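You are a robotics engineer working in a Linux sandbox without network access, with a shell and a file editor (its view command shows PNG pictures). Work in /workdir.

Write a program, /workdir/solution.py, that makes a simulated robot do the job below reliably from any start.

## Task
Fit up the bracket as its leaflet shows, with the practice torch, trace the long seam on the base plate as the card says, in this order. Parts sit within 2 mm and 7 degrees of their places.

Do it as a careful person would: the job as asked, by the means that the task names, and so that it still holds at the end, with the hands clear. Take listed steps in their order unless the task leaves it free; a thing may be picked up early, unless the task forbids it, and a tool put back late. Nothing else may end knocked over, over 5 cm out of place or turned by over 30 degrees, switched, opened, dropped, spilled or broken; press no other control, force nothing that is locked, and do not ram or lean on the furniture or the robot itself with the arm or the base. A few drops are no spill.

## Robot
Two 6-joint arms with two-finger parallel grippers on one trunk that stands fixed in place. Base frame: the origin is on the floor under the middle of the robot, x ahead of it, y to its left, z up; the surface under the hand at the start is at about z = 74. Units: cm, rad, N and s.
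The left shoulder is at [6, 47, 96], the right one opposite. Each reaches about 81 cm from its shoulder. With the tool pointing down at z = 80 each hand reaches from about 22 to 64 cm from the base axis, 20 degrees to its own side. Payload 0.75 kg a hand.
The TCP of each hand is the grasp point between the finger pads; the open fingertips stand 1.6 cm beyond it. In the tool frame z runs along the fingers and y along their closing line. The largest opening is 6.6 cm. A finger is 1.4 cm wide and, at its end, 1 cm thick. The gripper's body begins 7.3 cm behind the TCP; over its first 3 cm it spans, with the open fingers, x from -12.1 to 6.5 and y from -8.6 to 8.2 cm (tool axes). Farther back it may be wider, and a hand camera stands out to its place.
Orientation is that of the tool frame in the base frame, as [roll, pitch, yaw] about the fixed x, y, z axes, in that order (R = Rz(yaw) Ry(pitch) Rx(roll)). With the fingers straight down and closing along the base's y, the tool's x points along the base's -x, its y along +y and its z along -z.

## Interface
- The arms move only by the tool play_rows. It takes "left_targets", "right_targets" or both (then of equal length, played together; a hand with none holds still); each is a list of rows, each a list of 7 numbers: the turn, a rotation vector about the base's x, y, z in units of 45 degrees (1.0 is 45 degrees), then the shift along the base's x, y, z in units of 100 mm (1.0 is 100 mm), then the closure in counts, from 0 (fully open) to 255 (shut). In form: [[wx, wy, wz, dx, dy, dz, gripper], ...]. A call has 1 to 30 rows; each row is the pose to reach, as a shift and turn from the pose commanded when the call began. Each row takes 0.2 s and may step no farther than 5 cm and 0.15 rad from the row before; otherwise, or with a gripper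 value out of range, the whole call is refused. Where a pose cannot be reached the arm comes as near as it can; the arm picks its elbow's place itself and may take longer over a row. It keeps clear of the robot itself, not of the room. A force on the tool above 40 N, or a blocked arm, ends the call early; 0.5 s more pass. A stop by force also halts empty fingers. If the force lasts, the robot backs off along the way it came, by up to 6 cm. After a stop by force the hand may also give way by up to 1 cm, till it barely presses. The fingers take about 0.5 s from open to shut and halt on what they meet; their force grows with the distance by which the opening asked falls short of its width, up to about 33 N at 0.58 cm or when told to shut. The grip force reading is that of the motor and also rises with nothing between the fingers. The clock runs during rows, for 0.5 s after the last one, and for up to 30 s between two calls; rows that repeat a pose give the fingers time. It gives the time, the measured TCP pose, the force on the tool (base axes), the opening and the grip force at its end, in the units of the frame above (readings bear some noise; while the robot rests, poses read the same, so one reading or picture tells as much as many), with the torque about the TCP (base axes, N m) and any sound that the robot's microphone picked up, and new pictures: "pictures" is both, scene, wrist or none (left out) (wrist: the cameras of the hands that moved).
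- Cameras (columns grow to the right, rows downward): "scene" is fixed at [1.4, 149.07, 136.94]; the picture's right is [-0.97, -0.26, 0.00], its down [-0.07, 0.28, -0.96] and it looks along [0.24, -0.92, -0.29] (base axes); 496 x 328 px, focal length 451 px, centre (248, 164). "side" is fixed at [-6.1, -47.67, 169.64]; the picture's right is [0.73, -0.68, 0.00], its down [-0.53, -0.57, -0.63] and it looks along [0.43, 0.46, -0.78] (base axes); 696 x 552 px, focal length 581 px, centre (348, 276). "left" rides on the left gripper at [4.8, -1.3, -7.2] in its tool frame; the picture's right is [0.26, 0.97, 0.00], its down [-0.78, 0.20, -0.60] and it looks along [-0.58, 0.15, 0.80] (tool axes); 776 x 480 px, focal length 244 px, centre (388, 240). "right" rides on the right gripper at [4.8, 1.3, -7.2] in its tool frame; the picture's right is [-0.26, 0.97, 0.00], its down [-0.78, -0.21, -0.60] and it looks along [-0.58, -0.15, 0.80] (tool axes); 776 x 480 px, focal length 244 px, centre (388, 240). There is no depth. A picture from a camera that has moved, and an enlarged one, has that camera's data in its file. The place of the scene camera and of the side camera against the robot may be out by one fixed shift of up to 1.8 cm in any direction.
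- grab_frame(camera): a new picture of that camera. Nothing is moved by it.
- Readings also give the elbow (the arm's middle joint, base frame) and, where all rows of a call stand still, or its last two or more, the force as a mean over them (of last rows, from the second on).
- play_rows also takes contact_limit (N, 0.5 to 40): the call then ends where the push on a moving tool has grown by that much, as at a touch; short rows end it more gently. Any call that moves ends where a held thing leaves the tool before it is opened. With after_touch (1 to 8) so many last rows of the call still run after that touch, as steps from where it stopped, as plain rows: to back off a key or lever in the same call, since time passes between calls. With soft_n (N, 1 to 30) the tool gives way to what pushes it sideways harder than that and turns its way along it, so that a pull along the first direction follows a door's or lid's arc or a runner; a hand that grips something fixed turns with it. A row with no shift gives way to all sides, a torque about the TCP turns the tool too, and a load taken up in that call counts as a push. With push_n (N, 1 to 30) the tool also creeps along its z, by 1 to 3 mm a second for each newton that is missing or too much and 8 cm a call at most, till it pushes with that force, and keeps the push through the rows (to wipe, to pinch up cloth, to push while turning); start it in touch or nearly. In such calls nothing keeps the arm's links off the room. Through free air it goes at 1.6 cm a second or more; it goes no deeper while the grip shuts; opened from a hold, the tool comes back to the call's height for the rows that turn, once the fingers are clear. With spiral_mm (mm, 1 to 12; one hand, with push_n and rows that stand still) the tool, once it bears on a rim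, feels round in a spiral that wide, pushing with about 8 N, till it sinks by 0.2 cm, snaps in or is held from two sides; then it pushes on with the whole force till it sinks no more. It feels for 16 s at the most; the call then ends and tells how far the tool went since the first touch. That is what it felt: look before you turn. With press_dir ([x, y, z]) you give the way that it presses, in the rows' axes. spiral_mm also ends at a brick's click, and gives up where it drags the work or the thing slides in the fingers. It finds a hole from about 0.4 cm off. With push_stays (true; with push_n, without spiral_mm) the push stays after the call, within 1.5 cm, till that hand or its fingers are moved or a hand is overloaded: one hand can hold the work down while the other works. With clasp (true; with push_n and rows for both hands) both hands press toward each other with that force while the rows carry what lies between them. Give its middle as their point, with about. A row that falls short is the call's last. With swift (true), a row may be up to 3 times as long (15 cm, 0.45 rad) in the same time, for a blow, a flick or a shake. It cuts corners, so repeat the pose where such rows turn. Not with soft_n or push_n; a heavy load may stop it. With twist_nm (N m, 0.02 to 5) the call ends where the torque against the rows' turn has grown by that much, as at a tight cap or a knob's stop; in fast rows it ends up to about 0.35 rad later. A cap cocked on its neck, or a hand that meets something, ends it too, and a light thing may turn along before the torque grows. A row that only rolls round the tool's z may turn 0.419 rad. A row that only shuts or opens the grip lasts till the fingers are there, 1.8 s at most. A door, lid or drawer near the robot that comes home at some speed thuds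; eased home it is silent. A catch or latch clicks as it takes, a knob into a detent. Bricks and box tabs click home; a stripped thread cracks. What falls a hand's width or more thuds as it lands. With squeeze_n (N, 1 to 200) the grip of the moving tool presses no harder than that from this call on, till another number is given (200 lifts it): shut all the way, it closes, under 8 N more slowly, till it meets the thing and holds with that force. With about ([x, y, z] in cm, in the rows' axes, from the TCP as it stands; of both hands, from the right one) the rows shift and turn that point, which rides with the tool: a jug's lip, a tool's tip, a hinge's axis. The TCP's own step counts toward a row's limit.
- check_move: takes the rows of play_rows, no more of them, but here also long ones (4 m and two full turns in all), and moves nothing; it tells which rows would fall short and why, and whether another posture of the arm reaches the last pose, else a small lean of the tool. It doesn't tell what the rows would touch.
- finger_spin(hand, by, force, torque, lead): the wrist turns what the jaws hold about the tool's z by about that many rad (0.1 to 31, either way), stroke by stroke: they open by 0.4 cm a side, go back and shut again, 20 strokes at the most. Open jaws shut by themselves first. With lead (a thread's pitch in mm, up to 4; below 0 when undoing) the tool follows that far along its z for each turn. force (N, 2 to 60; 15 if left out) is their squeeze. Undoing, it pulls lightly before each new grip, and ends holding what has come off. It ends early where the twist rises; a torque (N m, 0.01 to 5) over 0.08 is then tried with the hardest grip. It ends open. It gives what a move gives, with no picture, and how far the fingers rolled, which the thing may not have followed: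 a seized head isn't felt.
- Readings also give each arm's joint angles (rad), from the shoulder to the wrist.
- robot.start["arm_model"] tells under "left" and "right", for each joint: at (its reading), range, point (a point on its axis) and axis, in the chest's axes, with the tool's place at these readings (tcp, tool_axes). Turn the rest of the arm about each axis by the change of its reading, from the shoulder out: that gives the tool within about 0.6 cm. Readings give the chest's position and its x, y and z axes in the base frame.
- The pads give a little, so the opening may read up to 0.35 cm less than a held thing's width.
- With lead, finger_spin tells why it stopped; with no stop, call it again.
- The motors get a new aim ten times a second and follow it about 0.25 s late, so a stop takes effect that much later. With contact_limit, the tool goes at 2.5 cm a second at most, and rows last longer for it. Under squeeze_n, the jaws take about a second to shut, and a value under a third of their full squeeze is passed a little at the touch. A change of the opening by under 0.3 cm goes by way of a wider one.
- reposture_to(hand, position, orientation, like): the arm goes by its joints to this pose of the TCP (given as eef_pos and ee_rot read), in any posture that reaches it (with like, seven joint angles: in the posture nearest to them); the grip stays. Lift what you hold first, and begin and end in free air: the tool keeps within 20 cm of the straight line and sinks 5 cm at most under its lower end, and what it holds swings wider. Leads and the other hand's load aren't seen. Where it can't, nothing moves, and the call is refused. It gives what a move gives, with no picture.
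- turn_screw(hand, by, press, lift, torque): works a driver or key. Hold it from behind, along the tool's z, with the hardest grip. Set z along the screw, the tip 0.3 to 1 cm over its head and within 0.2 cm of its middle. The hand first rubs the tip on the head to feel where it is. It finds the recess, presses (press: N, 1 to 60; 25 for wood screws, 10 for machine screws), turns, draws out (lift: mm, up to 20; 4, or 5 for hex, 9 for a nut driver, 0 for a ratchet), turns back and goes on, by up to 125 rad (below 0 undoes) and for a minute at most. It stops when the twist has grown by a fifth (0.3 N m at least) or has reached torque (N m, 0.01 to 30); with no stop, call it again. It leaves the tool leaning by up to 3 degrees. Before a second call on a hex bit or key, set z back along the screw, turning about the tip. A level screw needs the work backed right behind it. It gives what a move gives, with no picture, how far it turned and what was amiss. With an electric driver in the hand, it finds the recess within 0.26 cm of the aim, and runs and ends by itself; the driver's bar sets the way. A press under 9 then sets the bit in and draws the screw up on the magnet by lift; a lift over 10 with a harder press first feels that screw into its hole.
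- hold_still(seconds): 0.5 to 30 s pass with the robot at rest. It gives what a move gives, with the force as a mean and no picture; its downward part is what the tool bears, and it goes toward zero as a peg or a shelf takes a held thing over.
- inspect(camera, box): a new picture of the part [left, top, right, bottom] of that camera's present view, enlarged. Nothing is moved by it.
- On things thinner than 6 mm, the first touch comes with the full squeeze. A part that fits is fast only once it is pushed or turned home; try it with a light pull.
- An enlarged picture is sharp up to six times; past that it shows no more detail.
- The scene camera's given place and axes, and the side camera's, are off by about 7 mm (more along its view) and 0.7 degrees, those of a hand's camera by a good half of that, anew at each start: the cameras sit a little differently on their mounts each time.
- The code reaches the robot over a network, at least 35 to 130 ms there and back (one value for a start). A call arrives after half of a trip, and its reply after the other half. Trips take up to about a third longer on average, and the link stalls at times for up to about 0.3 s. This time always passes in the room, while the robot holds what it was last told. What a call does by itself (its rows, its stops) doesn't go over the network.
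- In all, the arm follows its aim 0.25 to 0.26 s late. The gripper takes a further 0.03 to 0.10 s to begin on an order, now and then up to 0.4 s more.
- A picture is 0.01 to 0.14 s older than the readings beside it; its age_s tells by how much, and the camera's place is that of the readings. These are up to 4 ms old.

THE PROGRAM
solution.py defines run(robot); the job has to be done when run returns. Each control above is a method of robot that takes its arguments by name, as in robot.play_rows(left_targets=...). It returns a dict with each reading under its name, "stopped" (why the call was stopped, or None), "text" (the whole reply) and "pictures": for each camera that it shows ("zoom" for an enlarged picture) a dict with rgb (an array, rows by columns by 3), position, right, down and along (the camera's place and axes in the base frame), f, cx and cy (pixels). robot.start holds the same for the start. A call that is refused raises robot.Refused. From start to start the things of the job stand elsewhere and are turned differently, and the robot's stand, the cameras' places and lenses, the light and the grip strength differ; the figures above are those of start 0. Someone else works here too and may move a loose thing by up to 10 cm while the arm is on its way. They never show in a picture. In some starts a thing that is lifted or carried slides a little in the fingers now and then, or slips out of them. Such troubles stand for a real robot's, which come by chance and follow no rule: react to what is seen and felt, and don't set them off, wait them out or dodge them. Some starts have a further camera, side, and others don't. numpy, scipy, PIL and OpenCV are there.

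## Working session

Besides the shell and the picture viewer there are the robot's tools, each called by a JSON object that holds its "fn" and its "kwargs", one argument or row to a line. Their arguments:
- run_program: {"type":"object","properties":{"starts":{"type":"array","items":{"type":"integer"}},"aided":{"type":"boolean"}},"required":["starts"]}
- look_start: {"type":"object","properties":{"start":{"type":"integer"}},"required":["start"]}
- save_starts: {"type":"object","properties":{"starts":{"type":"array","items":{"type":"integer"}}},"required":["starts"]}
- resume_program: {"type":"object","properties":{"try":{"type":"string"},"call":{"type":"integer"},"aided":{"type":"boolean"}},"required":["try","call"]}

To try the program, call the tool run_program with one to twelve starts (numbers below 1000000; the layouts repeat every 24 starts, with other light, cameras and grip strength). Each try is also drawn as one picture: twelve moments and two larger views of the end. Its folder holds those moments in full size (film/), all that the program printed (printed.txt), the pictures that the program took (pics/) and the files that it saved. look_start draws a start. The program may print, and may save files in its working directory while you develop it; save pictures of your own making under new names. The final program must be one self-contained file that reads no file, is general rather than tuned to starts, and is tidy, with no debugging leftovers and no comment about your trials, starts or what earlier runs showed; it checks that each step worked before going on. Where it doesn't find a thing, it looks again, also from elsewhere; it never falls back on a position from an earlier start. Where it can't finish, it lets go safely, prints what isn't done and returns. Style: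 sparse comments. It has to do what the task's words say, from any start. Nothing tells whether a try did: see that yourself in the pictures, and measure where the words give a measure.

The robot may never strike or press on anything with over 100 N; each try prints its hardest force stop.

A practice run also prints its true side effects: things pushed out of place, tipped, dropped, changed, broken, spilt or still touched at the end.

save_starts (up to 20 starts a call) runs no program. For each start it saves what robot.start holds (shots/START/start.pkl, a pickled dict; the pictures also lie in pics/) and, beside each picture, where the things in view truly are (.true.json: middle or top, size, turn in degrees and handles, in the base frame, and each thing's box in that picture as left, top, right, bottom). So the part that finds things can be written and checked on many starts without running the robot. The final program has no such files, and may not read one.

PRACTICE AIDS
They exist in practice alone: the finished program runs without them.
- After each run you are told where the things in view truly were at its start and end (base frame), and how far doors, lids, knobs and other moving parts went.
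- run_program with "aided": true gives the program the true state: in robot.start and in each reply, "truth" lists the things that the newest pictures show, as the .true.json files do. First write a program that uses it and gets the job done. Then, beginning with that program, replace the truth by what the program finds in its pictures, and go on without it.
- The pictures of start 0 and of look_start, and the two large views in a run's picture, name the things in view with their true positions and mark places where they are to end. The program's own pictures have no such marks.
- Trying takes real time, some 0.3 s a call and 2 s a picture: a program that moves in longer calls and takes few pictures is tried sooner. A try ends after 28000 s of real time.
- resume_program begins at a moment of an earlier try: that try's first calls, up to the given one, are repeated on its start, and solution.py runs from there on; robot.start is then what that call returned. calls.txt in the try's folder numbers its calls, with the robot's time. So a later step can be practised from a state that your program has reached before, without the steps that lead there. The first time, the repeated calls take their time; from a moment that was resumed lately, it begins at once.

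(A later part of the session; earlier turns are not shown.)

{"fn": "run_program", "kwargs": {
  "starts": [225,188,189,190,191,192,193,194,196,197]
}}

```text
start 225: the program ran to its end; ended at 1240 s after 611 calls; force stops 0; side effects: none; picture: runs/050_start225/film.png
truly, at the start (base frame, cm): base plate middle [40.6, 12.8, 76.7], turned -89.0 degrees; web plate middle [62.1, 13.2, 77.9], turned -89.0 degrees; small gusset middle [51.6, 16.2, 77.5], turned 1.0 degrees; end plate middle [52.2, 9.8, 78.2], turned 1.0 degrees; red lock pin middle [46.9, 22.9, 77.4], turned -65.0 degrees; red lock pin middle [30.8, 1.3, 76.2], turned -108.0 degrees; practice torch middle [56.8, -32.4, 75.5], turned -91.0 degrees; cream parts board middle [50.1, 13.0, 75.7], turned -89.0 degrees
truly, at the end (base frame, cm): base plate middle [56.7, -13.9, 77.1], turned -90.0 degrees; web plate middle [58.3, -13.5, 80.1], turned -90.0 degrees; small gusset middle [56.1, -8.1, 79.7], turned 0.0 degrees; end plate middle [56.7, -21.0, 80.4], turned 0.0 degrees; red lock pin middle [56.6, -4.3, 77.7], turned -148.0 degrees; red lock pin middle [56.6, -23.7, 77.6], turned -157.0 degrees; practice torch middle [40.0, -15.9, 75.5], turned -1.0 degrees; teal mailer left inner wall middle [43.6, -63.4, 74.1], turned to -0.0 degrees (shut 90.0, open 0.0)
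truly, parts that move: teal mailer left inner wall turns from 90 (shut) to 0 (open) degrees: -0 at the start, -0 to -0 on the way, -0 at the end; teal mailer left wall top turns from 90 (shut) to 0 (open) degrees: -0 at the start, -0 to -0 on the way, -0 at the end; teal mailer left back ear turns from 90 (shut) to 0 (open) degrees: 0 at the start, 0 to 0 on the way, 0 at the end; teal mailer left outer wall turns from 90 (shut) to 0 (open) degrees: -0 at the start, -0 to -0 on the way, -0 at the end; teal mailer left lid wing turns from 90 (shut) to 0 (open) degrees: 0 at the start, 0 to 0 on the way, 0 at the end; teal mailer left front ear turns from 90 (shut) to 0 (open) degrees: -0 at the start, -0 to -0 on the way, -0 at the end

start 188: the program ran to its end; ended at 1258 s after 607 calls; force stops 0; side effects: none; picture: runs/050_start188/film.png
truly, at the start (base frame, cm): base plate middle [37.1, 6.5, 76.7], turned -96.0 degrees; web plate middle [58.5, 4.3, 77.9], turned -96.0 degrees; small gusset middle [48.5, 8.6, 77.5], turned -6.0 degrees; end plate middle [48.2, 2.1, 78.2], turned -6.0 degrees; red lock pin middle [60.5, -5.7, 76.1], turned 84.0 degrees; red lock pin middle [66.5, 5.0, 76.2], turned 161.0 degrees; practice torch middle [52.3, -31.7, 78.0], turned 109.0 degrees
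truly, at the end (base frame, cm): base plate middle [56.6, -23.9, 77.1], turned -90.0 degrees; web plate middle [58.3, -23.5, 80.1], turned -90.0 degrees; small gusset middle [56.1, -18.1, 79.7], turned 0.0 degrees; end plate middle [56.6, -31.0, 80.4], turned 0.0 degrees; red lock pin middle [56.6, -33.7, 77.6], turned 163.0 degrees; red lock pin middle [56.6, -14.3, 77.6], turned -132.0 degrees; practice torch middle [39.5, -23.6, 75.5], turned -129.0 degrees
truly, parts that move: teal mailer left inner wall turns from 90 (shut) to 0 (open) degrees: -0 at the start, -0 to -0 on the way, -0 at the end

start 189: the program ran to its end; ended at 1053 s after 529 calls; force stops 0; side effects: none; picture: runs/050_start189/film.png
truly, at the start (base frame, cm): base plate middle [35.6, 8.8, 76.7], turned -88.0 degrees; web plate middle [57.1, 9.6, 77.9], turned -88.0 degrees; small gusset middle [46.5, 12.4, 77.5], turned 2.0 degrees; end plate middle [47.2, 6.1, 78.2], turned 2.0 degrees; red lock pin middle [38.6, -9.7, 76.2], turned 163.0 degrees; red lock pin middle [41.6, 1.9, 77.4], turned 18.0 degrees; practice torch middle [53.4, -18.1, 76.7], turned 63.0 degrees; cream parts board middle [45.1, 9.2, 75.7], turned -88.0 degrees
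truly, at the end (base frame, cm): base plate middle [46.6, -19.0, 77.1], turned -90.0 degrees; web plate middle [48.3, -18.5, 80.1], turned -90.0 degrees; small gusset middle [46.1, -13.2, 79.7], turned 0.0 degrees; end plate middle [46.7, -26.1, 80.4], turned 0.0 degrees; red lock pin middle [46.6, -9.3, 77.6], turned -96.0 degrees; red lock pin middle [46.6, -28.7, 77.6], turned -68.0 degrees; practice torch middle [29.0, -6.9, 75.5], turned 0.0 degrees
truly, parts that move: teal mailer left inner wall turns from 90 (shut) to 0 (open) degrees: -0 at the start, -0 to -0 on the way, -0 at the end

start 190: the program ran to its end; ended at 1045 s after 518 calls; force stops 0; side effects: none; picture: runs/050_start190/film.png
truly, at the start (base frame, cm): base plate middle [32.3, 12.1, 76.7], turned -96.0 degrees; web plate middle [53.6, 9.8, 77.9], turned -96.0 degrees; small gusset middle [43.6, 14.1, 77.5], turned -6.0 degrees; end plate middle [43.3, 7.7, 78.2], turned -6.0 degrees; red lock pin middle [47.9, 3.8, 77.4], turned 18.0 degrees; red lock pin middle [62.3, 17.7, 76.2], turned -176.0 degrees; practice torch middle [36.4, -21.9, 75.5], turned 152.0 degrees; torch run card middle [70.7, -40.8, 87.3], turned -90.0 degrees
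truly, at the end (base frame, cm): base plate middle [51.6, -18.9, 77.1], turned -90.0 degrees; web plate middle [53.3, -18.6, 80.1], turned -90.0 degrees; small gusset middle [51.1, -13.1, 79.7], turned 0.0 degrees; end plate middle [51.7, -26.0, 80.4], turned 0.0 degrees; red lock pin middle [51.6, -28.7, 77.6], turned 18.0 degrees; red lock pin middle [51.6, -9.3, 77.6], turned -172.0 degrees; practice torch middle [36.4, -22.1, 75.5], turned 152.0 degrees
truly, parts that move: teal mailer left inner wall turns from 90 (shut) to 0 (open) degrees: -0 at the start, -0 to -0 on the way, -0 at the end; teal mailer left wall top turns from 90 (shut) to 0 (open) degrees: -0 at the start, -0 to -0 on the way, -0 at the end

start 191: the program ran to its end; ended at 1066 s after 498 calls; force stops 0; side effects: none; picture: runs/050_start191/film.png
truly, at the start (base frame, cm): base plate middle [32.0, 12.9, 76.7], turned -95.0 degrees; web plate middle [53.5, 11.0, 77.9], turned -95.0 degrees; small gusset middle [43.3, 15.1, 77.5], turned -5.0 degrees; end plate middle [43.2, 8.7, 78.2], turned -5.0 degrees; red lock pin middle [60.1, 4.6, 76.2], turned -180.0 degrees; red lock pin middle [39.5, 26.2, 76.2], turned -38.0 degrees; practice torch middle [38.7, -46.4, 75.5], turned -15.0 degrees; torch run card middle [72.6, -46.6, 87.3], turned -89.0 degrees; teal mailer left inner wall middle [38.6, -68.4, 74.1], turned to -0.0 degrees (shut 90.0, open 0.0)
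truly, at the end (base frame, cm): base plate middle [51.6, -18.9, 77.1], turned -90.0 degrees; web plate middle [53.2, -18.5, 80.1], turned -90.0 degrees; small gusset middle [51.1, -13.1, 79.7], turned 0.0 degrees; end plate middle [51.6, -26.0, 80.4], turned -1.0 degrees; red lock pin middle [51.6, -9.3, 77.6], turned -163.0 degrees; red lock pin middle [51.6, -28.7, 77.7], turned -114.0 degrees; practice torch middle [38.7, -46.1, 75.5], turned -16.0 degrees
truly, parts that move: teal mailer left inner wall turns from 90 (shut) to 0 (open) degrees: -0 at the start, -0 to -0 on the way, -0 at the end; teal mailer left back ear turns from 90 (shut) to 0 (open) degrees: 0 at the start, 0 to 0 on the way, 0 at the end; teal mailer left lid wing turns from 90 (shut) to 0 (open) degrees: 0 at the start, 0 to 0 on the way, 0 at the end; teal mailer left outer wall turns from 90 (shut) to 0 (open) degrees: -0 at the start, -0 to -0 on the way, -0 at the end; teal mailer left front ear turns from 90 (shut) to 0 (open) degrees: -0 at the start, -0 to -0 on the way, -0 at the end; teal mailer back wall turns from 90 (shut) to 0 (open) degrees: -0 at the start, -0 to -0 on the way, -0 at the end; teal mailer lid turns from 90 (shut) to 0 (open) degrees: -0 at the start, -0 to -0 on the way, -0 at the end; teal mailer front wall turns from 90 (shut) to 0 (open) degrees: 0 at the start, 0 to 0 on the way, 0 at the end

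start 192: the program ran to its end; ended at 999 s after 516 calls; force stops 0; side effects: none; picture: runs/050_start192/film.png
truly, at the start (base frame, cm): base plate middle [39.8, -9.4, 74.9], turned -60.0 degrees; web plate middle [53.7, 16.4, 77.9], turned -88.0 degrees; small gusset middle [43.1, 19.2, 77.5], turned 2.0 degrees; end plate middle [43.8, 12.8, 78.2], turned 2.0 degrees; red lock pin middle [27.9, 25.5, 77.4], turned 150.0 degrees; red lock pin middle [62.2, 21.7, 76.2], turned 34.0 degrees; practice torch middle [46.5, -37.8, 76.4], turned -48.0 degrees; cream parts board middle [41.7, 15.9, 75.7], turned -88.0 degrees; torch run card middle [69.4, -32.9, 87.3], turned -98.0 degrees
truly, at the end (base frame, cm): base plate middle [51.6, -13.9, 77.1], turned -90.0 degrees; web plate middle [53.2, -13.5, 80.1], turned -90.0 degrees; small gusset middle [51.1, -8.1, 79.7], turned 0.0 degrees; end plate middle [51.6, -21.0, 80.4], turned 0.0 degrees; red lock pin middle [51.6, -4.3, 77.6], turned -148.0 degrees; red lock pin middle [51.6, -23.7, 77.6], turned -174.0 degrees; practice torch middle [55.0, -41.7, 75.5], turned 21.0 degrees; teal mailer left inner wall middle [38.6, -63.4, 74.1], turned to -0.0 degrees (shut 90.0, open 0.0); cream parts board middle [41.7, 15.9, 75.7], turned -88.0 degrees; teal mailer left wall top middle [38.6, -66.5, 74.1], turned to -0.0 degrees (shut 90.0, open 0.0)
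truly, parts that move: teal mailer left inner wall turns from 90 (shut) to 0 (open) degrees: -0 at the start, -0 to -0 on the way, -0 at the end; teal mailer left wall top turns from 90 (shut) to 0 (open) degrees: -0 at the start, -0 to -0 on the way, -0 at the end; teal mailer left back ear turns from 90 (shut) to 0 (open) degrees: 0 at the start, 0 to 0 on the way, 0 at the end; teal mailer left outer wall turns from 90 (shut) to 0 (open) degrees: -0 at the start, -0 to -0 on the way, -0 at the end; teal mailer left lid wing turns from 90 (shut) to 0 (open) degrees: 0 at the start, 0 to 0 on the way, 0 at the end; teal mailer left front ear turns from 90 (shut) to 0 (open) degrees: -0 at the start, -0 to -0 on the way, -0 at the end; teal mailer back wall turns from 90 (shut) to 0 (open) degrees: -0 at the start, -0 to -0 on the way, -0 at the end; teal mailer lid turns from 90 (shut) to 0 (open) degrees: -0 at the start, -0 to -0 on the way, -0 at the end

start 193: the program ran to its end; ended at 834 s after 464 calls; force stops 0; side effects: none; picture: runs/050_start193/film.png
truly, at the start (base frame, cm): base plate middle [42.2, 4.5, 76.7], turned -86.0 degrees; web plate middle [63.7, 5.9, 77.9], turned -86.0 degrees; small gusset middle [53.0, 8.4, 77.5], turned 4.0 degrees; end plate middle [53.9, 2.0, 78.2], turned 4.0 degrees; red lock pin middle [46.8, -12.1, 76.2], turned -128.0 degrees; red lock pin middle [43.6, -35.6, 76.2], turned 137.0 degrees; practice torch middle [41.6, -27.1, 75.5], turned -81.0 degrees; cream parts board middle [51.7, 5.1, 75.7], turned -86.0 degrees; torch run card middle [71.0, -44.2, 87.3], turned -106.0 degrees
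truly, at the end (base frame, cm): base plate middle [56.6, -23.9, 77.1], turned -90.0 degrees; web plate middle [58.2, -23.5, 80.1], turned -90.0 degrees; small gusset middle [56.0, -18.1, 79.7], turned 0.0 degrees; end plate middle [56.7, -31.1, 80.4], turned 0.0 degrees; red lock pin middle [56.6, -33.7, 77.6], turned 155.0 degrees; red lock pin middle [56.6, -14.3, 77.6], turned -82.0 degrees; practice torch middle [41.8, -27.0, 75.5], turned -81.0 degrees
truly, parts that move: teal mailer left inner wall turns from 90 (shut) to 0 (open) degrees: -0 at the start, -0 to -0 on the way, -0 at the end; teal mailer left wall top turns from 90 (shut) to 0 (open) degrees: -0 at the start, -0 to -0 on the way, -0 at the end; teal mailer left outer wall turns from 90 (shut) to 0 (open) degrees: -0 at the start, -0 to -0 on the way, -0 at the end

start 194: the program ran to its end; ended at 1088 s after 524 calls; force stops 0; side effects: none; picture: runs/050_start194/film.png
truly, at the start (base frame, cm): base plate middle [33.0, 23.1, 76.7], turned -90.0 degrees; web plate middle [54.5, 23.1, 77.9], turned -90.0 degrees; small gusset middle [44.0, 26.3, 77.5], turned 0.0 degrees; end plate middle [44.5, 19.9, 78.2], turned 0.0 degrees; red lock pin middle [49.3, 7.1, 74.9], turned 0.0 degrees; red lock pin middle [58.7, -10.6, 76.2], turned 36.0 degrees; practice torch middle [40.4, -11.6, 76.1], turned 72.0 degrees; cream parts board middle [42.5, 23.1, 75.7], turned -90.0 degrees
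truly, at the end (base frame, cm): base plate middle [51.6, -8.9, 77.1], turned -90.0 degrees; web plate middle [53.1, -8.5, 80.1], turned -90.0 degrees; small gusset middle [51.0, -3.1, 79.7], turned 1.0 degrees; end plate middle [51.6, -16.0, 80.4], turned 0.0 degrees; red lock pin middle [51.6, -18.7, 77.7], turned -123.0 degrees; red lock pin middle [51.6, 0.7, 77.6], turned 50.0 degrees; practice torch middle [35.0, -10.2, 75.5], turned -1.0 degrees; cream parts board middle [42.5, 23.1, 75.7], turned -90.0 degrees; teal mailer left inner wall middle [38.6, -58.4, 74.1], turned to -0.0 degrees (shut 90.0, open 0.0); teal mailer left wall top middle [38.6, -61.5, 74.1], turned to -0.0 degrees (shut 90.0, open 0.0); teal mailer left outer wall middle [38.6, -64.7, 74.1], turned to -0.0 degrees (shut 90.0, open 0.0)
truly, parts that move: teal mailer left inner wall turns from 90 (shut) to 0 (open) degrees: -0 at the start, -0 to -0 on the way, -0 at the end; teal mailer left wall top turns from 90 (shut) to 0 (open) degrees: -0 at the start, -0 to -0 on the way, -0 at the end; teal mailer left outer wall turns from 90 (shut) to 0 (open) degrees: -0 at the start, -0 to -0 on the way, -0 at the end; teal mailer left back ear turns from 90 (shut) to 0 (open) degrees: 0 at the start, 0 to 0 on the way, 0 at the end; teal mailer left lid wing turns from 90 (shut) to 0 (open) degrees: 0 at the start, 0 to 0 on the way, 0 at the end; teal mailer left front ear turns from 90 (shut) to 0 (open) degrees: -0 at the start, -0 to -0 on the way, -0 at the end

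start 196: the program ran to its end; ended at 841 s after 461 calls; force stops 0; side effects: none; picture: runs/050_start196/film.png
truly, at the start (base frame, cm): base plate middle [32.5, 2.2, 76.7], turned -82.0 degrees; web plate middle [53.8, 5.3, 77.9], turned -82.0 degrees; small gusset middle [43.0, 7.0, 77.5], turned 8.0 degrees; end plate middle [44.3, 0.7, 78.2], turned 8.0 degrees; red lock pin middle [50.7, -18.6, 77.2], turned 140.0 degrees; red lock pin middle [42.4, -25.3, 76.2], turned 131.0 degrees; practice torch middle [46.8, -39.9, 75.5], turned -88.0 degrees; cream parts board middle [41.9, 3.6, 75.7], turned -82.0 degrees; torch run card middle [71.1, -53.4, 87.3], turned -90.0 degrees; leaflet middle [73.2, -3.4, 87.3], turned -89.0 degrees; teal mailer left inner wall middle [38.6, -73.4, 74.1], turned to -0.0 degrees (shut 90.0, open 0.0); teal mailer left wall top middle [38.6, -76.5, 74.1], turned to -0.0 degrees (shut 90.0, open 0.0)
truly, at the end (base frame, cm): base plate middle [51.6, -24.0, 77.1], turned -90.0 degrees; web plate middle [53.3, -23.6, 80.1], turned -90.0 degrees; small gusset middle [51.1, -18.2, 79.7], turned 0.0 degrees; end plate middle [51.7, -31.1, 80.4], turned 0.0 degrees; red lock pin middle [51.6, -14.3, 77.6], turned -136.0 degrees; red lock pin middle [51.6, -33.7, 77.6], turned 96.0 degrees; practice torch middle [46.7, -39.9, 75.5], turned -88.0 degrees
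truly, parts that move: teal mailer left inner wall turns from 90 (shut) to 0 (open) degrees: -0 at the start, -0 to -0 on the way, -0 at the end; teal mailer left wall top turns from 90 (shut) to 0 (open) degrees: -0 at the start, -0 to -0 on the way, -0 at the end; teal mailer left outer wall turns from 90 (shut) to 0 (open) degrees: -0 at the start, -0 to -0 on the way, -0 at the end; teal mailer left back ear turns from 90 (shut) to 0 (open) degrees: 0 at the start, 0 to 0 on the way, 0 at the end; teal mailer left lid wing turns from 90 (shut) to 0 (open) degrees: 0 at the start, 0 to 0 on the way, 0 at the end; teal mailer left front ear turns from 90 (shut) to 0 (open) degrees: -0 at the start, -0 to -0 on the way, -0 at the end

start 197: the program ran to its end; ended at 1085 s after 541 calls; force stops 0; side effects: none; picture: runs/050_start197/film.png
truly, at the start (base frame, cm): base plate middle [37.1, -11.8, 74.8], turned -137.0 degrees; web plate middle [56.8, 14.0, 77.9], turned -92.0 degrees; small gusset middle [46.5, 17.6, 77.5], turned -2.0 degrees; end plate middle [46.7, 11.2, 78.2], turned -2.0 degrees; red lock pin middle [51.6, 29.1, 76.2], turned 76.0 degrees; red lock pin middle [54.9, -19.2, 77.2], turned 72.0 degrees; practice torch middle [37.8, -22.6, 75.8], turned 121.0 degrees; cream parts board middle [44.9, 14.4, 75.7], turned -92.0 degrees; torch run card middle [73.5, -33.6, 87.3], turned -83.0 degrees
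truly, at the end (base frame, cm): base plate middle [51.7, -14.0, 77.1], turned -90.0 degrees; web plate middle [53.3, -13.6, 80.1], turned -90.0 degrees; small gusset middle [51.1, -8.2, 79.7], turned 0.0 degrees; end plate middle [51.6, -21.1, 80.4], turned -1.0 degrees; red lock pin middle [51.6, -4.3, 77.6], turned 130.0 degrees; red lock pin middle [51.6, -23.7, 77.6], turned 120.0 degrees; practice torch middle [34.1, 2.2, 75.5], turned 30.0 degrees; teal mailer left inner wall middle [38.6, -63.4, 74.1], turned to -0.0 degrees (shut 90.0, open 0.0)
truly, parts that move: teal mailer left inner wall turns from 90 (shut) to 0 (open) degrees: -0 at the start, -0 to -0 on the way, -0 at the end; teal mailer left wall top turns from 90 (shut) to 0 (open) degrees: -0 at the start, -0 to -0 on the way, -0 at the end; teal mailer left outer wall turns from 90 (shut) to 0 (open) degrees: -0 at the start, -0 to -0 on the way, -0 at the end; teal mailer left front ear turns from 90 (shut) to 0 (open) degrees: -0 at the start, -0 to -0 on the way, -0 at the end; teal mailer left lid wing turns from 90 (shut) to 0 (open) degrees: 0 at the start, 0 to 0 on the way, 0 at the end; teal mailer left back ear turns from 90 (shut) to 0 (open) degrees: 0 at the start, 0 to 0 on the way, 0 at the end; teal mailer lid turns from 90 (shut) to 0 (open) degrees: -0 at the start, -0 to -0 on the way, -0 at the end
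```

```bash
cd /workdir; for d in runs/050_*; do echo "== $d: $(wc -c < $d/printed.txt) bytes; $(ls $d/pics | grep -c png) pics"; cat $d/printed.txt | head -20; ls $d/pics | grep png | tail -14 | tr '\n' ' '; echo; done; cat /tmp/mont.py; cat bead.py
```

```text
== runs/050_start188: 0 bytes; 257 pics
636_right.png 637_zoom.png 644_right.png 645_zoom.png 646_zoom.png 653_left.png 654_right.png 655_side.png 656_zoom.png 657_zoom.png 658_zoom.png 659_zoom.png 660_zoom.png 661_zoom.png 
== runs/050_start189: 0 bytes; 213 pics
552_left.png 553_zoom.png 561_left.png 562_zoom.png 563_zoom.png 569_left.png 570_right.png 571_side.png 572_zoom.png 573_zoom.png 574_zoom.png 575_zoom.png 576_zoom.png 577_zoom.png 
== runs/050_start190: 0 bytes; 216 pics
542_right.png 543_zoom.png 550_right.png 551_zoom.png 552_zoom.png 560_left.png 561_right.png 562_side.png 563_zoom.png 564_zoom.png 565_zoom.png 566_zoom.png 567_zoom.png 568_zoom.png 
== runs/050_start191: 0 bytes; 215 pics
528_zoom.png 529_zoom.png 535_left.png 536_right.png 537_side.png 538_zoom.png 539_zoom.png 540_zoom.png 541_zoom.png 542_zoom.png 543_zoom.png 544_zoom.png 545_zoom.png 546_zoom.png 
== runs/050_start192: 0 bytes; 217 pics
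541_zoom.png 542_zoom.png 550_left.png 551_right.png 552_side.png 553_zoom.png 554_zoom.png 555_zoom.png 556_zoom.png 557_zoom.png 558_zoom.png 559_zoom.png 560_zoom.png 561_zoom.png 
== runs/050_start193: 0 bytes; 203 pics
493_zoom.png 494_zoom.png 499_left.png 500_right.png 501_side.png 502_zoom.png 503_zoom.png 504_zoom.png 505_zoom.png 506_zoom.png 507_zoom.png 508_zoom.png 509_zoom.png 510_zoom.png 
== runs/050_start194: 0 bytes; 222 pics
546_right.png 547_zoom.png 555_right.png 556_zoom.png 557_zoom.png 564_left.png 565_right.png 566_side.png 567_zoom.png 568_zoom.png 569_zoom.png 570_zoom.png 571_zoom.png 572_zoom.png 
== runs/050_start196: 0 bytes; 200 pics
482_right.png 483_zoom.png 490_right.png 491_zoom.png 492_zoom.png 499_left.png 500_right.png 501_side.png 502_zoom.png 503_zoom.png 504_zoom.png 505_zoom.png 506_zoom.png 507_zoom.png 
== runs/050_start197: 0 bytes; 221 pics
562_left.png 563_zoom.png 574_left.png 575_zoom.png 576_zoom.png 582_left.png 583_right.png 584_side.png 585_zoom.png 586_zoom.png 587_zoom.png 588_zoom.png 589_zoom.png 590_zoom.png 
== runs/050_start225: 0 bytes; 267 pics
645_zoom.png 646_zoom.png 651_left.png 652_right.png 653_side.png 654_zoom.png 655_zoom.png 656_zoom.png 657_zoom.png 658_zoom.png 659_zoom.png 660_zoom.png 661_zoom.png 662_zoom.png 
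import sys,glob,cv2,numpy as np
d=sys.argv[1]; ids=[int(i) for i in sys.argv[2].split(',')]; cols=int(sys.argv[3]); w=1500//cols; h=int(w*0.65)
num={int(f.split('/')[-1].split('_')[0]):f for f in glob.glob(d+'/pics/*.png')}
T=[]
for i in ids:
    im=cv2.resize(cv2.imread(num[i]),(w,h),interpolation=cv2.INTER_AREA); cv2.putText(im,str(i),(4,18),0,0.6,(0,255,255),2); T.append(im)
while len(T)%cols: T.append(0*T[0])
cv2.imwrite('/tmp/a.png',np.vstack([np.hstack(T[k:k+cols]) for k in range(0,len(T),cols)]))
import sys
from dv import *
for run in sys.argv[1:]:
    r=restore(run+'$',10**6); L=r.log; S=pickle.load(open(f'runs/{run}/states.pkl','rb'))
    xs=np.arange(-5.5,6.9,0.1);out=[]
    for i in range(len(L)-1,max(len(L)-110,0),-1):
        n,kw,rep=L[i]
        if n!='inspect' or i+1 not in S: continue
        s=S[i+1] if L[i+1][0] in('inspect','grab_frame') else S.get(i)
        if s is None: continue
        r.belief.__dict__.update(s['belief']);r.belief.P=r.belief.P.astype(float);r.things=s['things']
        for h in HANDS: r.arms[h].__dict__.update(s['arms'][h])
        if 'base' not in r.things: continue
        P=logged_picture(r,i);T=r.where('base',P.camera+' camera')
        pts=apply(T,np.c_[xs,0*xs+1.2,0*xs+0.45]);vis=P.shows(pts)
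        for n,b in r.screens(P.camera): vis&=~hidden(pts,*b)
        if vis.mean()<0.9 or P.f/pts[:,2].mean()<15: continue
        y=cv2.remap(tint_of(P.blurred(1),YELLOW),P.pixels(pts)[None].astype('f4'),None,cv2.INTER_LINEAR)[0]
        on=xs[y>0.5]
        if len(on): out.append(f"{i}:{on[0]:.1f}..{on[-1]:.1f} gaps {int(round((on[-1]-on[0])*10))+1-len(on)}")
        if len(out)==2: break
    print(run,out)
```

```bash
cd /workdir; ls runs/050_start225 runs/050_start225/film; tail -40 runs/050_start225/calls.txt | cut -c1-200
```

```text
runs/050_start225:
calls.txt
film
film.png
pics
printed.txt
solution.py

runs/050_start225/film:
00_0s.png
01_41s.png
02_102s.png
03_135s.png
04_196s.png
05_300s.png
06_420s.png
07_583s.png
08_805s.png
09_949s.png
10_1111s.png
11_1240s.png
572 1169.1 s play_rows
573 1170.5 s play_rows
574 1172.9 s play_rows
575 1173.0 s grab_frame
576 1173.1 s grab_frame
577 1180.0 s play_rows
578 1183.2 s play_rows
579 1188.9 s play_rows
580 1194.1 s play_rows
581 1197.7 s play_rows
582 1200.8 s play_rows
583 1200.9 s grab_frame
584 1201.0 s inspect
585 1204.0 s play_rows
586 1205.5 s play_rows
587 1206.7 s play_rows
588 1208.1 s play_rows
589 1209.8 s play_rows
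590 1212.2 s play_rows
591 1212.3 s grab_frame
592 1212.4 s inspect
593 1212.5 s inspect
594 1214.9 s play_rows
595 1220.3 s play_rows
596 1221.9 s play_rows
597 1227.5 s play_rows
598 1227.6 s grab_frame
599 1227.7 s grab_frame
600 1227.8 s grab_frame
601 1228.4 s inspect
602 1228.6 s inspect
603 1228.7 s inspect
604 1229.4 s inspect
605 1229.5 s inspect
606 1229.7 s inspect
607 1230.3 s inspect
608 1230.4 s inspect
609 1230.5 s inspect
610 1235.5 s play_rows
611 1239.5 s play_rows
```

```bash
cd /workdir; cat > /tmp/beadm.py <<'E'
import sys,glob,json,cv2,numpy as np
rows=[]
for run in sys.argv[2:]:
    fs=sorted(glob.glob(f'runs/{run}/pics/*zoom.png'))[-13:]
    C=[]
    for f in fs:
        im=cv2.imread(f); h=cv2.cvtColor(cv2.GaussianBlur(im,(0,0),1),cv2.COLOR_BGR2HSV)
        m=((h[...,0]>17)&(h[...,0]<36)&(h[...,1]>130)&(h[...,2]>110)).astype('u1')
        m2=cv2.dilate(m,np.ones((25,25),'u1'))
        n,l,st,_=cv2.connectedComponentsWithStats(m2)
        best=None
        for k in range(1,n):
            p=np.argwhere((l==k)&(m>0))[:,::-1].astype('f4')
            if len(p)<100: continue
            c=p.mean(0);u,s,v=np.linalg.svd(p-c,full_matrices=False)
            a=(p-c)@v[0];L=a.max()-a.min()
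            if s[0]/s[1]>9 and (best is None or L>best[0]): best=(L,c+v[0]*(a.max()+a.min())/2,v[0])
        if best: C.append((best[0],f,best,im))
    C.sort(key=lambda t:-t[0])
    T=[]
    for L,f,(L,c,d),im in C[:2]:
        if d[0]<0:d=-d
        W,H=780,170; s=L*1.45/W; n=np.array([-d[1],d[0]])
        M=np.c_[d*s,n*s,c-d*s*W/2-n*s*H/2]
        t=cv2.warpAffine(im,M,(W,H),flags=cv2.INTER_CUBIC|cv2.WARP_INVERSE_MAP)
        cv2.putText(t,run[9:]+' '+f.split('/')[-1][:3]+' L%d'%L,(4,16),0,0.55,(255,255,255),2);T.append(t)
    while len(T)<2:T.append(np.zeros((170,780,3),'u1'))
    rows.append(np.hstack(T))
cv2.imwrite(sys.argv[1],np.vstack(rows))
E
python3 /tmp/beadm.py /tmp/a.png 050_start225 050_start188 050_start189 050_start190 050_start191; python3 /tmp/beadm.py /tmp/b.png 050_start192 050_start193 050_start194 050_start196 050_start197
```

```text
(no output)
```

View /tmp/a.png

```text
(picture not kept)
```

View /tmp/b.png

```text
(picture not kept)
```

```bash
cd /workdir; cmp solution.py runs/050_start225/solution.py && cmp solution.py /tmp/final_d.py && echo same; for d in runs/050_*; do echo "$d: $(cut -d' ' -f4- $d/calls.txt | sort | uniq -c | tr '\n' ' ' | tr -s ' ')"; done; grep -n "open(\|pickle\|truth\|imwrite\|imread" solution.py | head; grep -n "SEAM\|BEAD" solution.py | head -20
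```

```text
same
runs/050_start188:  53 grab_frame 200 inspect 350 play_rows 4 reposture_to 
runs/050_start189:  49 grab_frame 160 inspect 318 play_rows 2 reposture_to 
runs/050_start190:  44 grab_frame 168 inspect 304 play_rows 2 reposture_to 
runs/050_start191:  38 grab_frame 173 inspect 285 play_rows 2 reposture_to 
runs/050_start192:  41 grab_frame 172 inspect 301 play_rows 2 reposture_to 
runs/050_start193:  41 grab_frame 158 inspect 263 play_rows 2 reposture_to 
runs/050_start194:  42 grab_frame 176 inspect 304 play_rows 2 reposture_to 
runs/050_start196:  35 grab_frame 161 inspect 263 play_rows 2 reposture_to 
runs/050_start197:  44 grab_frame 173 inspect 322 play_rows 2 reposture_to 
runs/050_start225:  57 grab_frame 206 inspect 345 play_rows 3 reposture_to 
2386:SEAM = np.array([[-5.55, 1.35, 0.3], [6.89, 1.35, 0.3]])
2387:BEAD = grid(np.arange(-4, 5.32, 0.05), [1.2], [0.45])
2401:    tips = np.linspace(*SEAM + [[0.65, -0.21, 0.14], [-0.65, -0.21, 0.14]], 3)
2422:        states = np.full(len(BEAD), UNSEEN)
2423:        lines = BEAD + np.array([0, -0.1, 0.1])[:, None, None] * (EY + EZ)
2424:        for picture in self.close_ups(cameras, apply(self.where('base'), BEAD), 3):
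2440:                self.watch(hand, apply(self.where('base'), BEAD[states < LAID][::3] + 0.14 * EY), stay=False)
2475:            misses = [look()[1:] - SEAM[0, 1:]]
2479:                misses.append(look()[1:] - SEAM[0, 1:])
```

View /workdir/runs/050_start225/film.png

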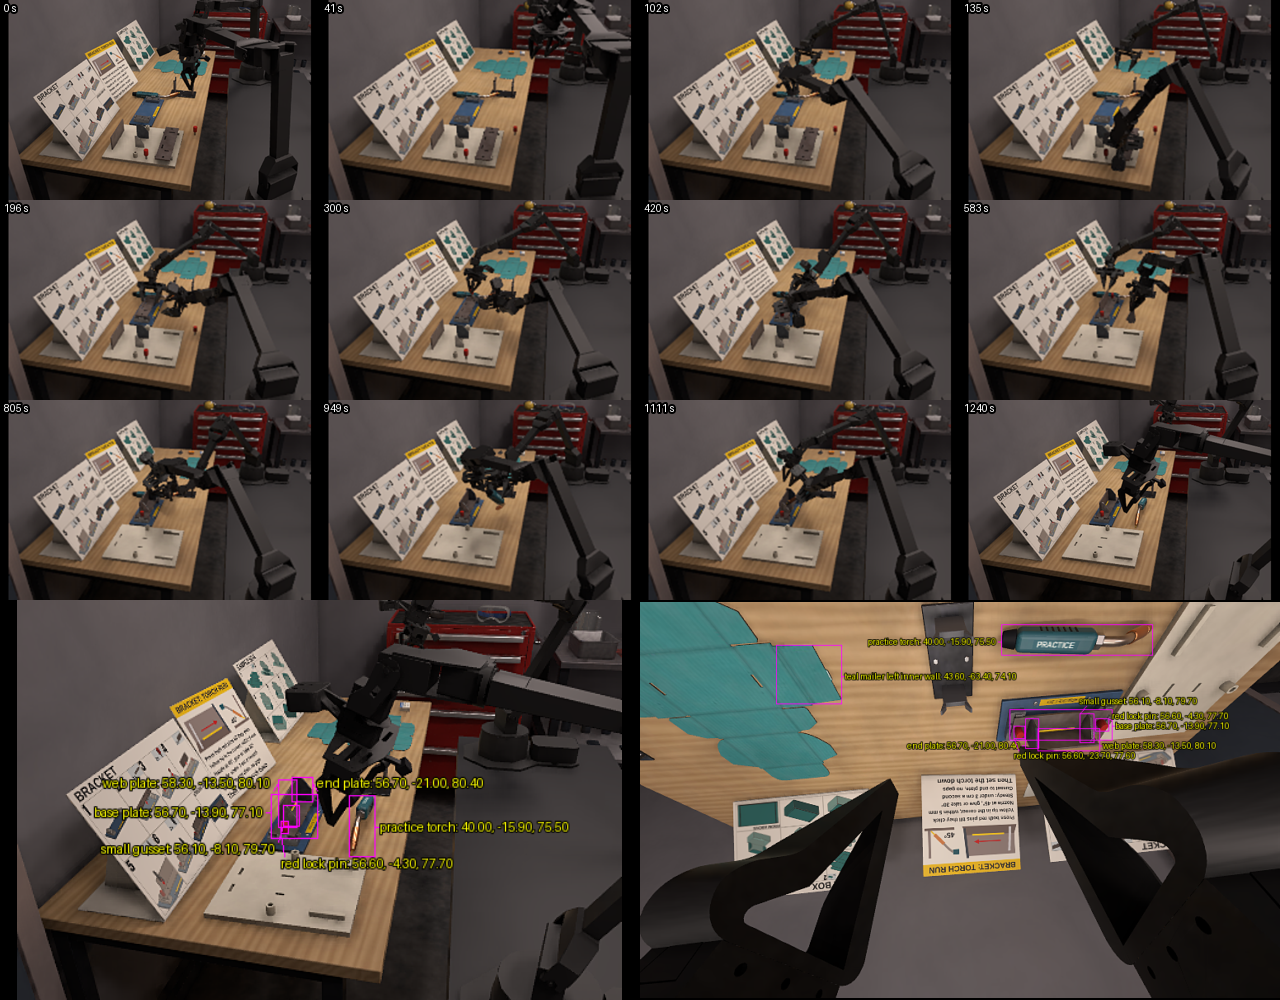

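View /workdir/runs/050_start188/film.png

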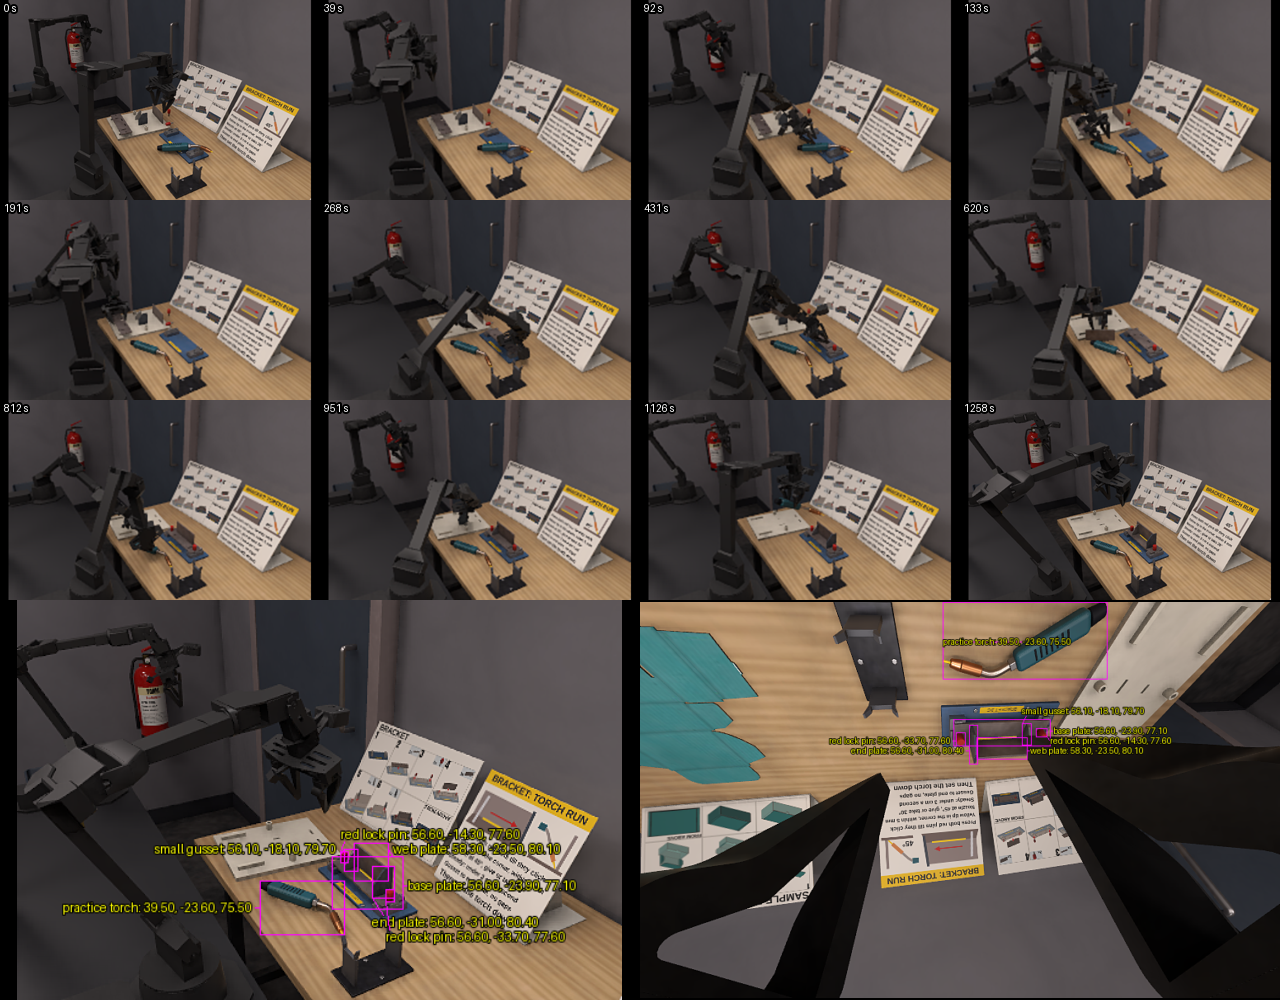

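```bash
cd /workdir; python3 - <<'E'
import cv2,numpy as np
for name,ss in (('a',(189,190,191,192)),('b',(193,194,196,197))):
    T=[]
    for s in ss:
        im=cv2.resize(cv2.imread(f'runs/050_start{s}/film.png'),(1000,781),interpolation=cv2.INTER_AREA)
        cv2.putText(im,str(s),(10,770),0,1.1,(0,255,0),3);T.append(im)
    cv2.imwrite(f'/tmp/{name}.png',np.vstack([np.hstack(T[:2]),np.hstack(T[2:])]))
E
cat runs/050_*/calls.txt | cut -d' ' -f4- | sort | uniq -c
```

```text
    444 grab_frame
   1747 inspect
   3055 play_rows
     23 reposture_to
```

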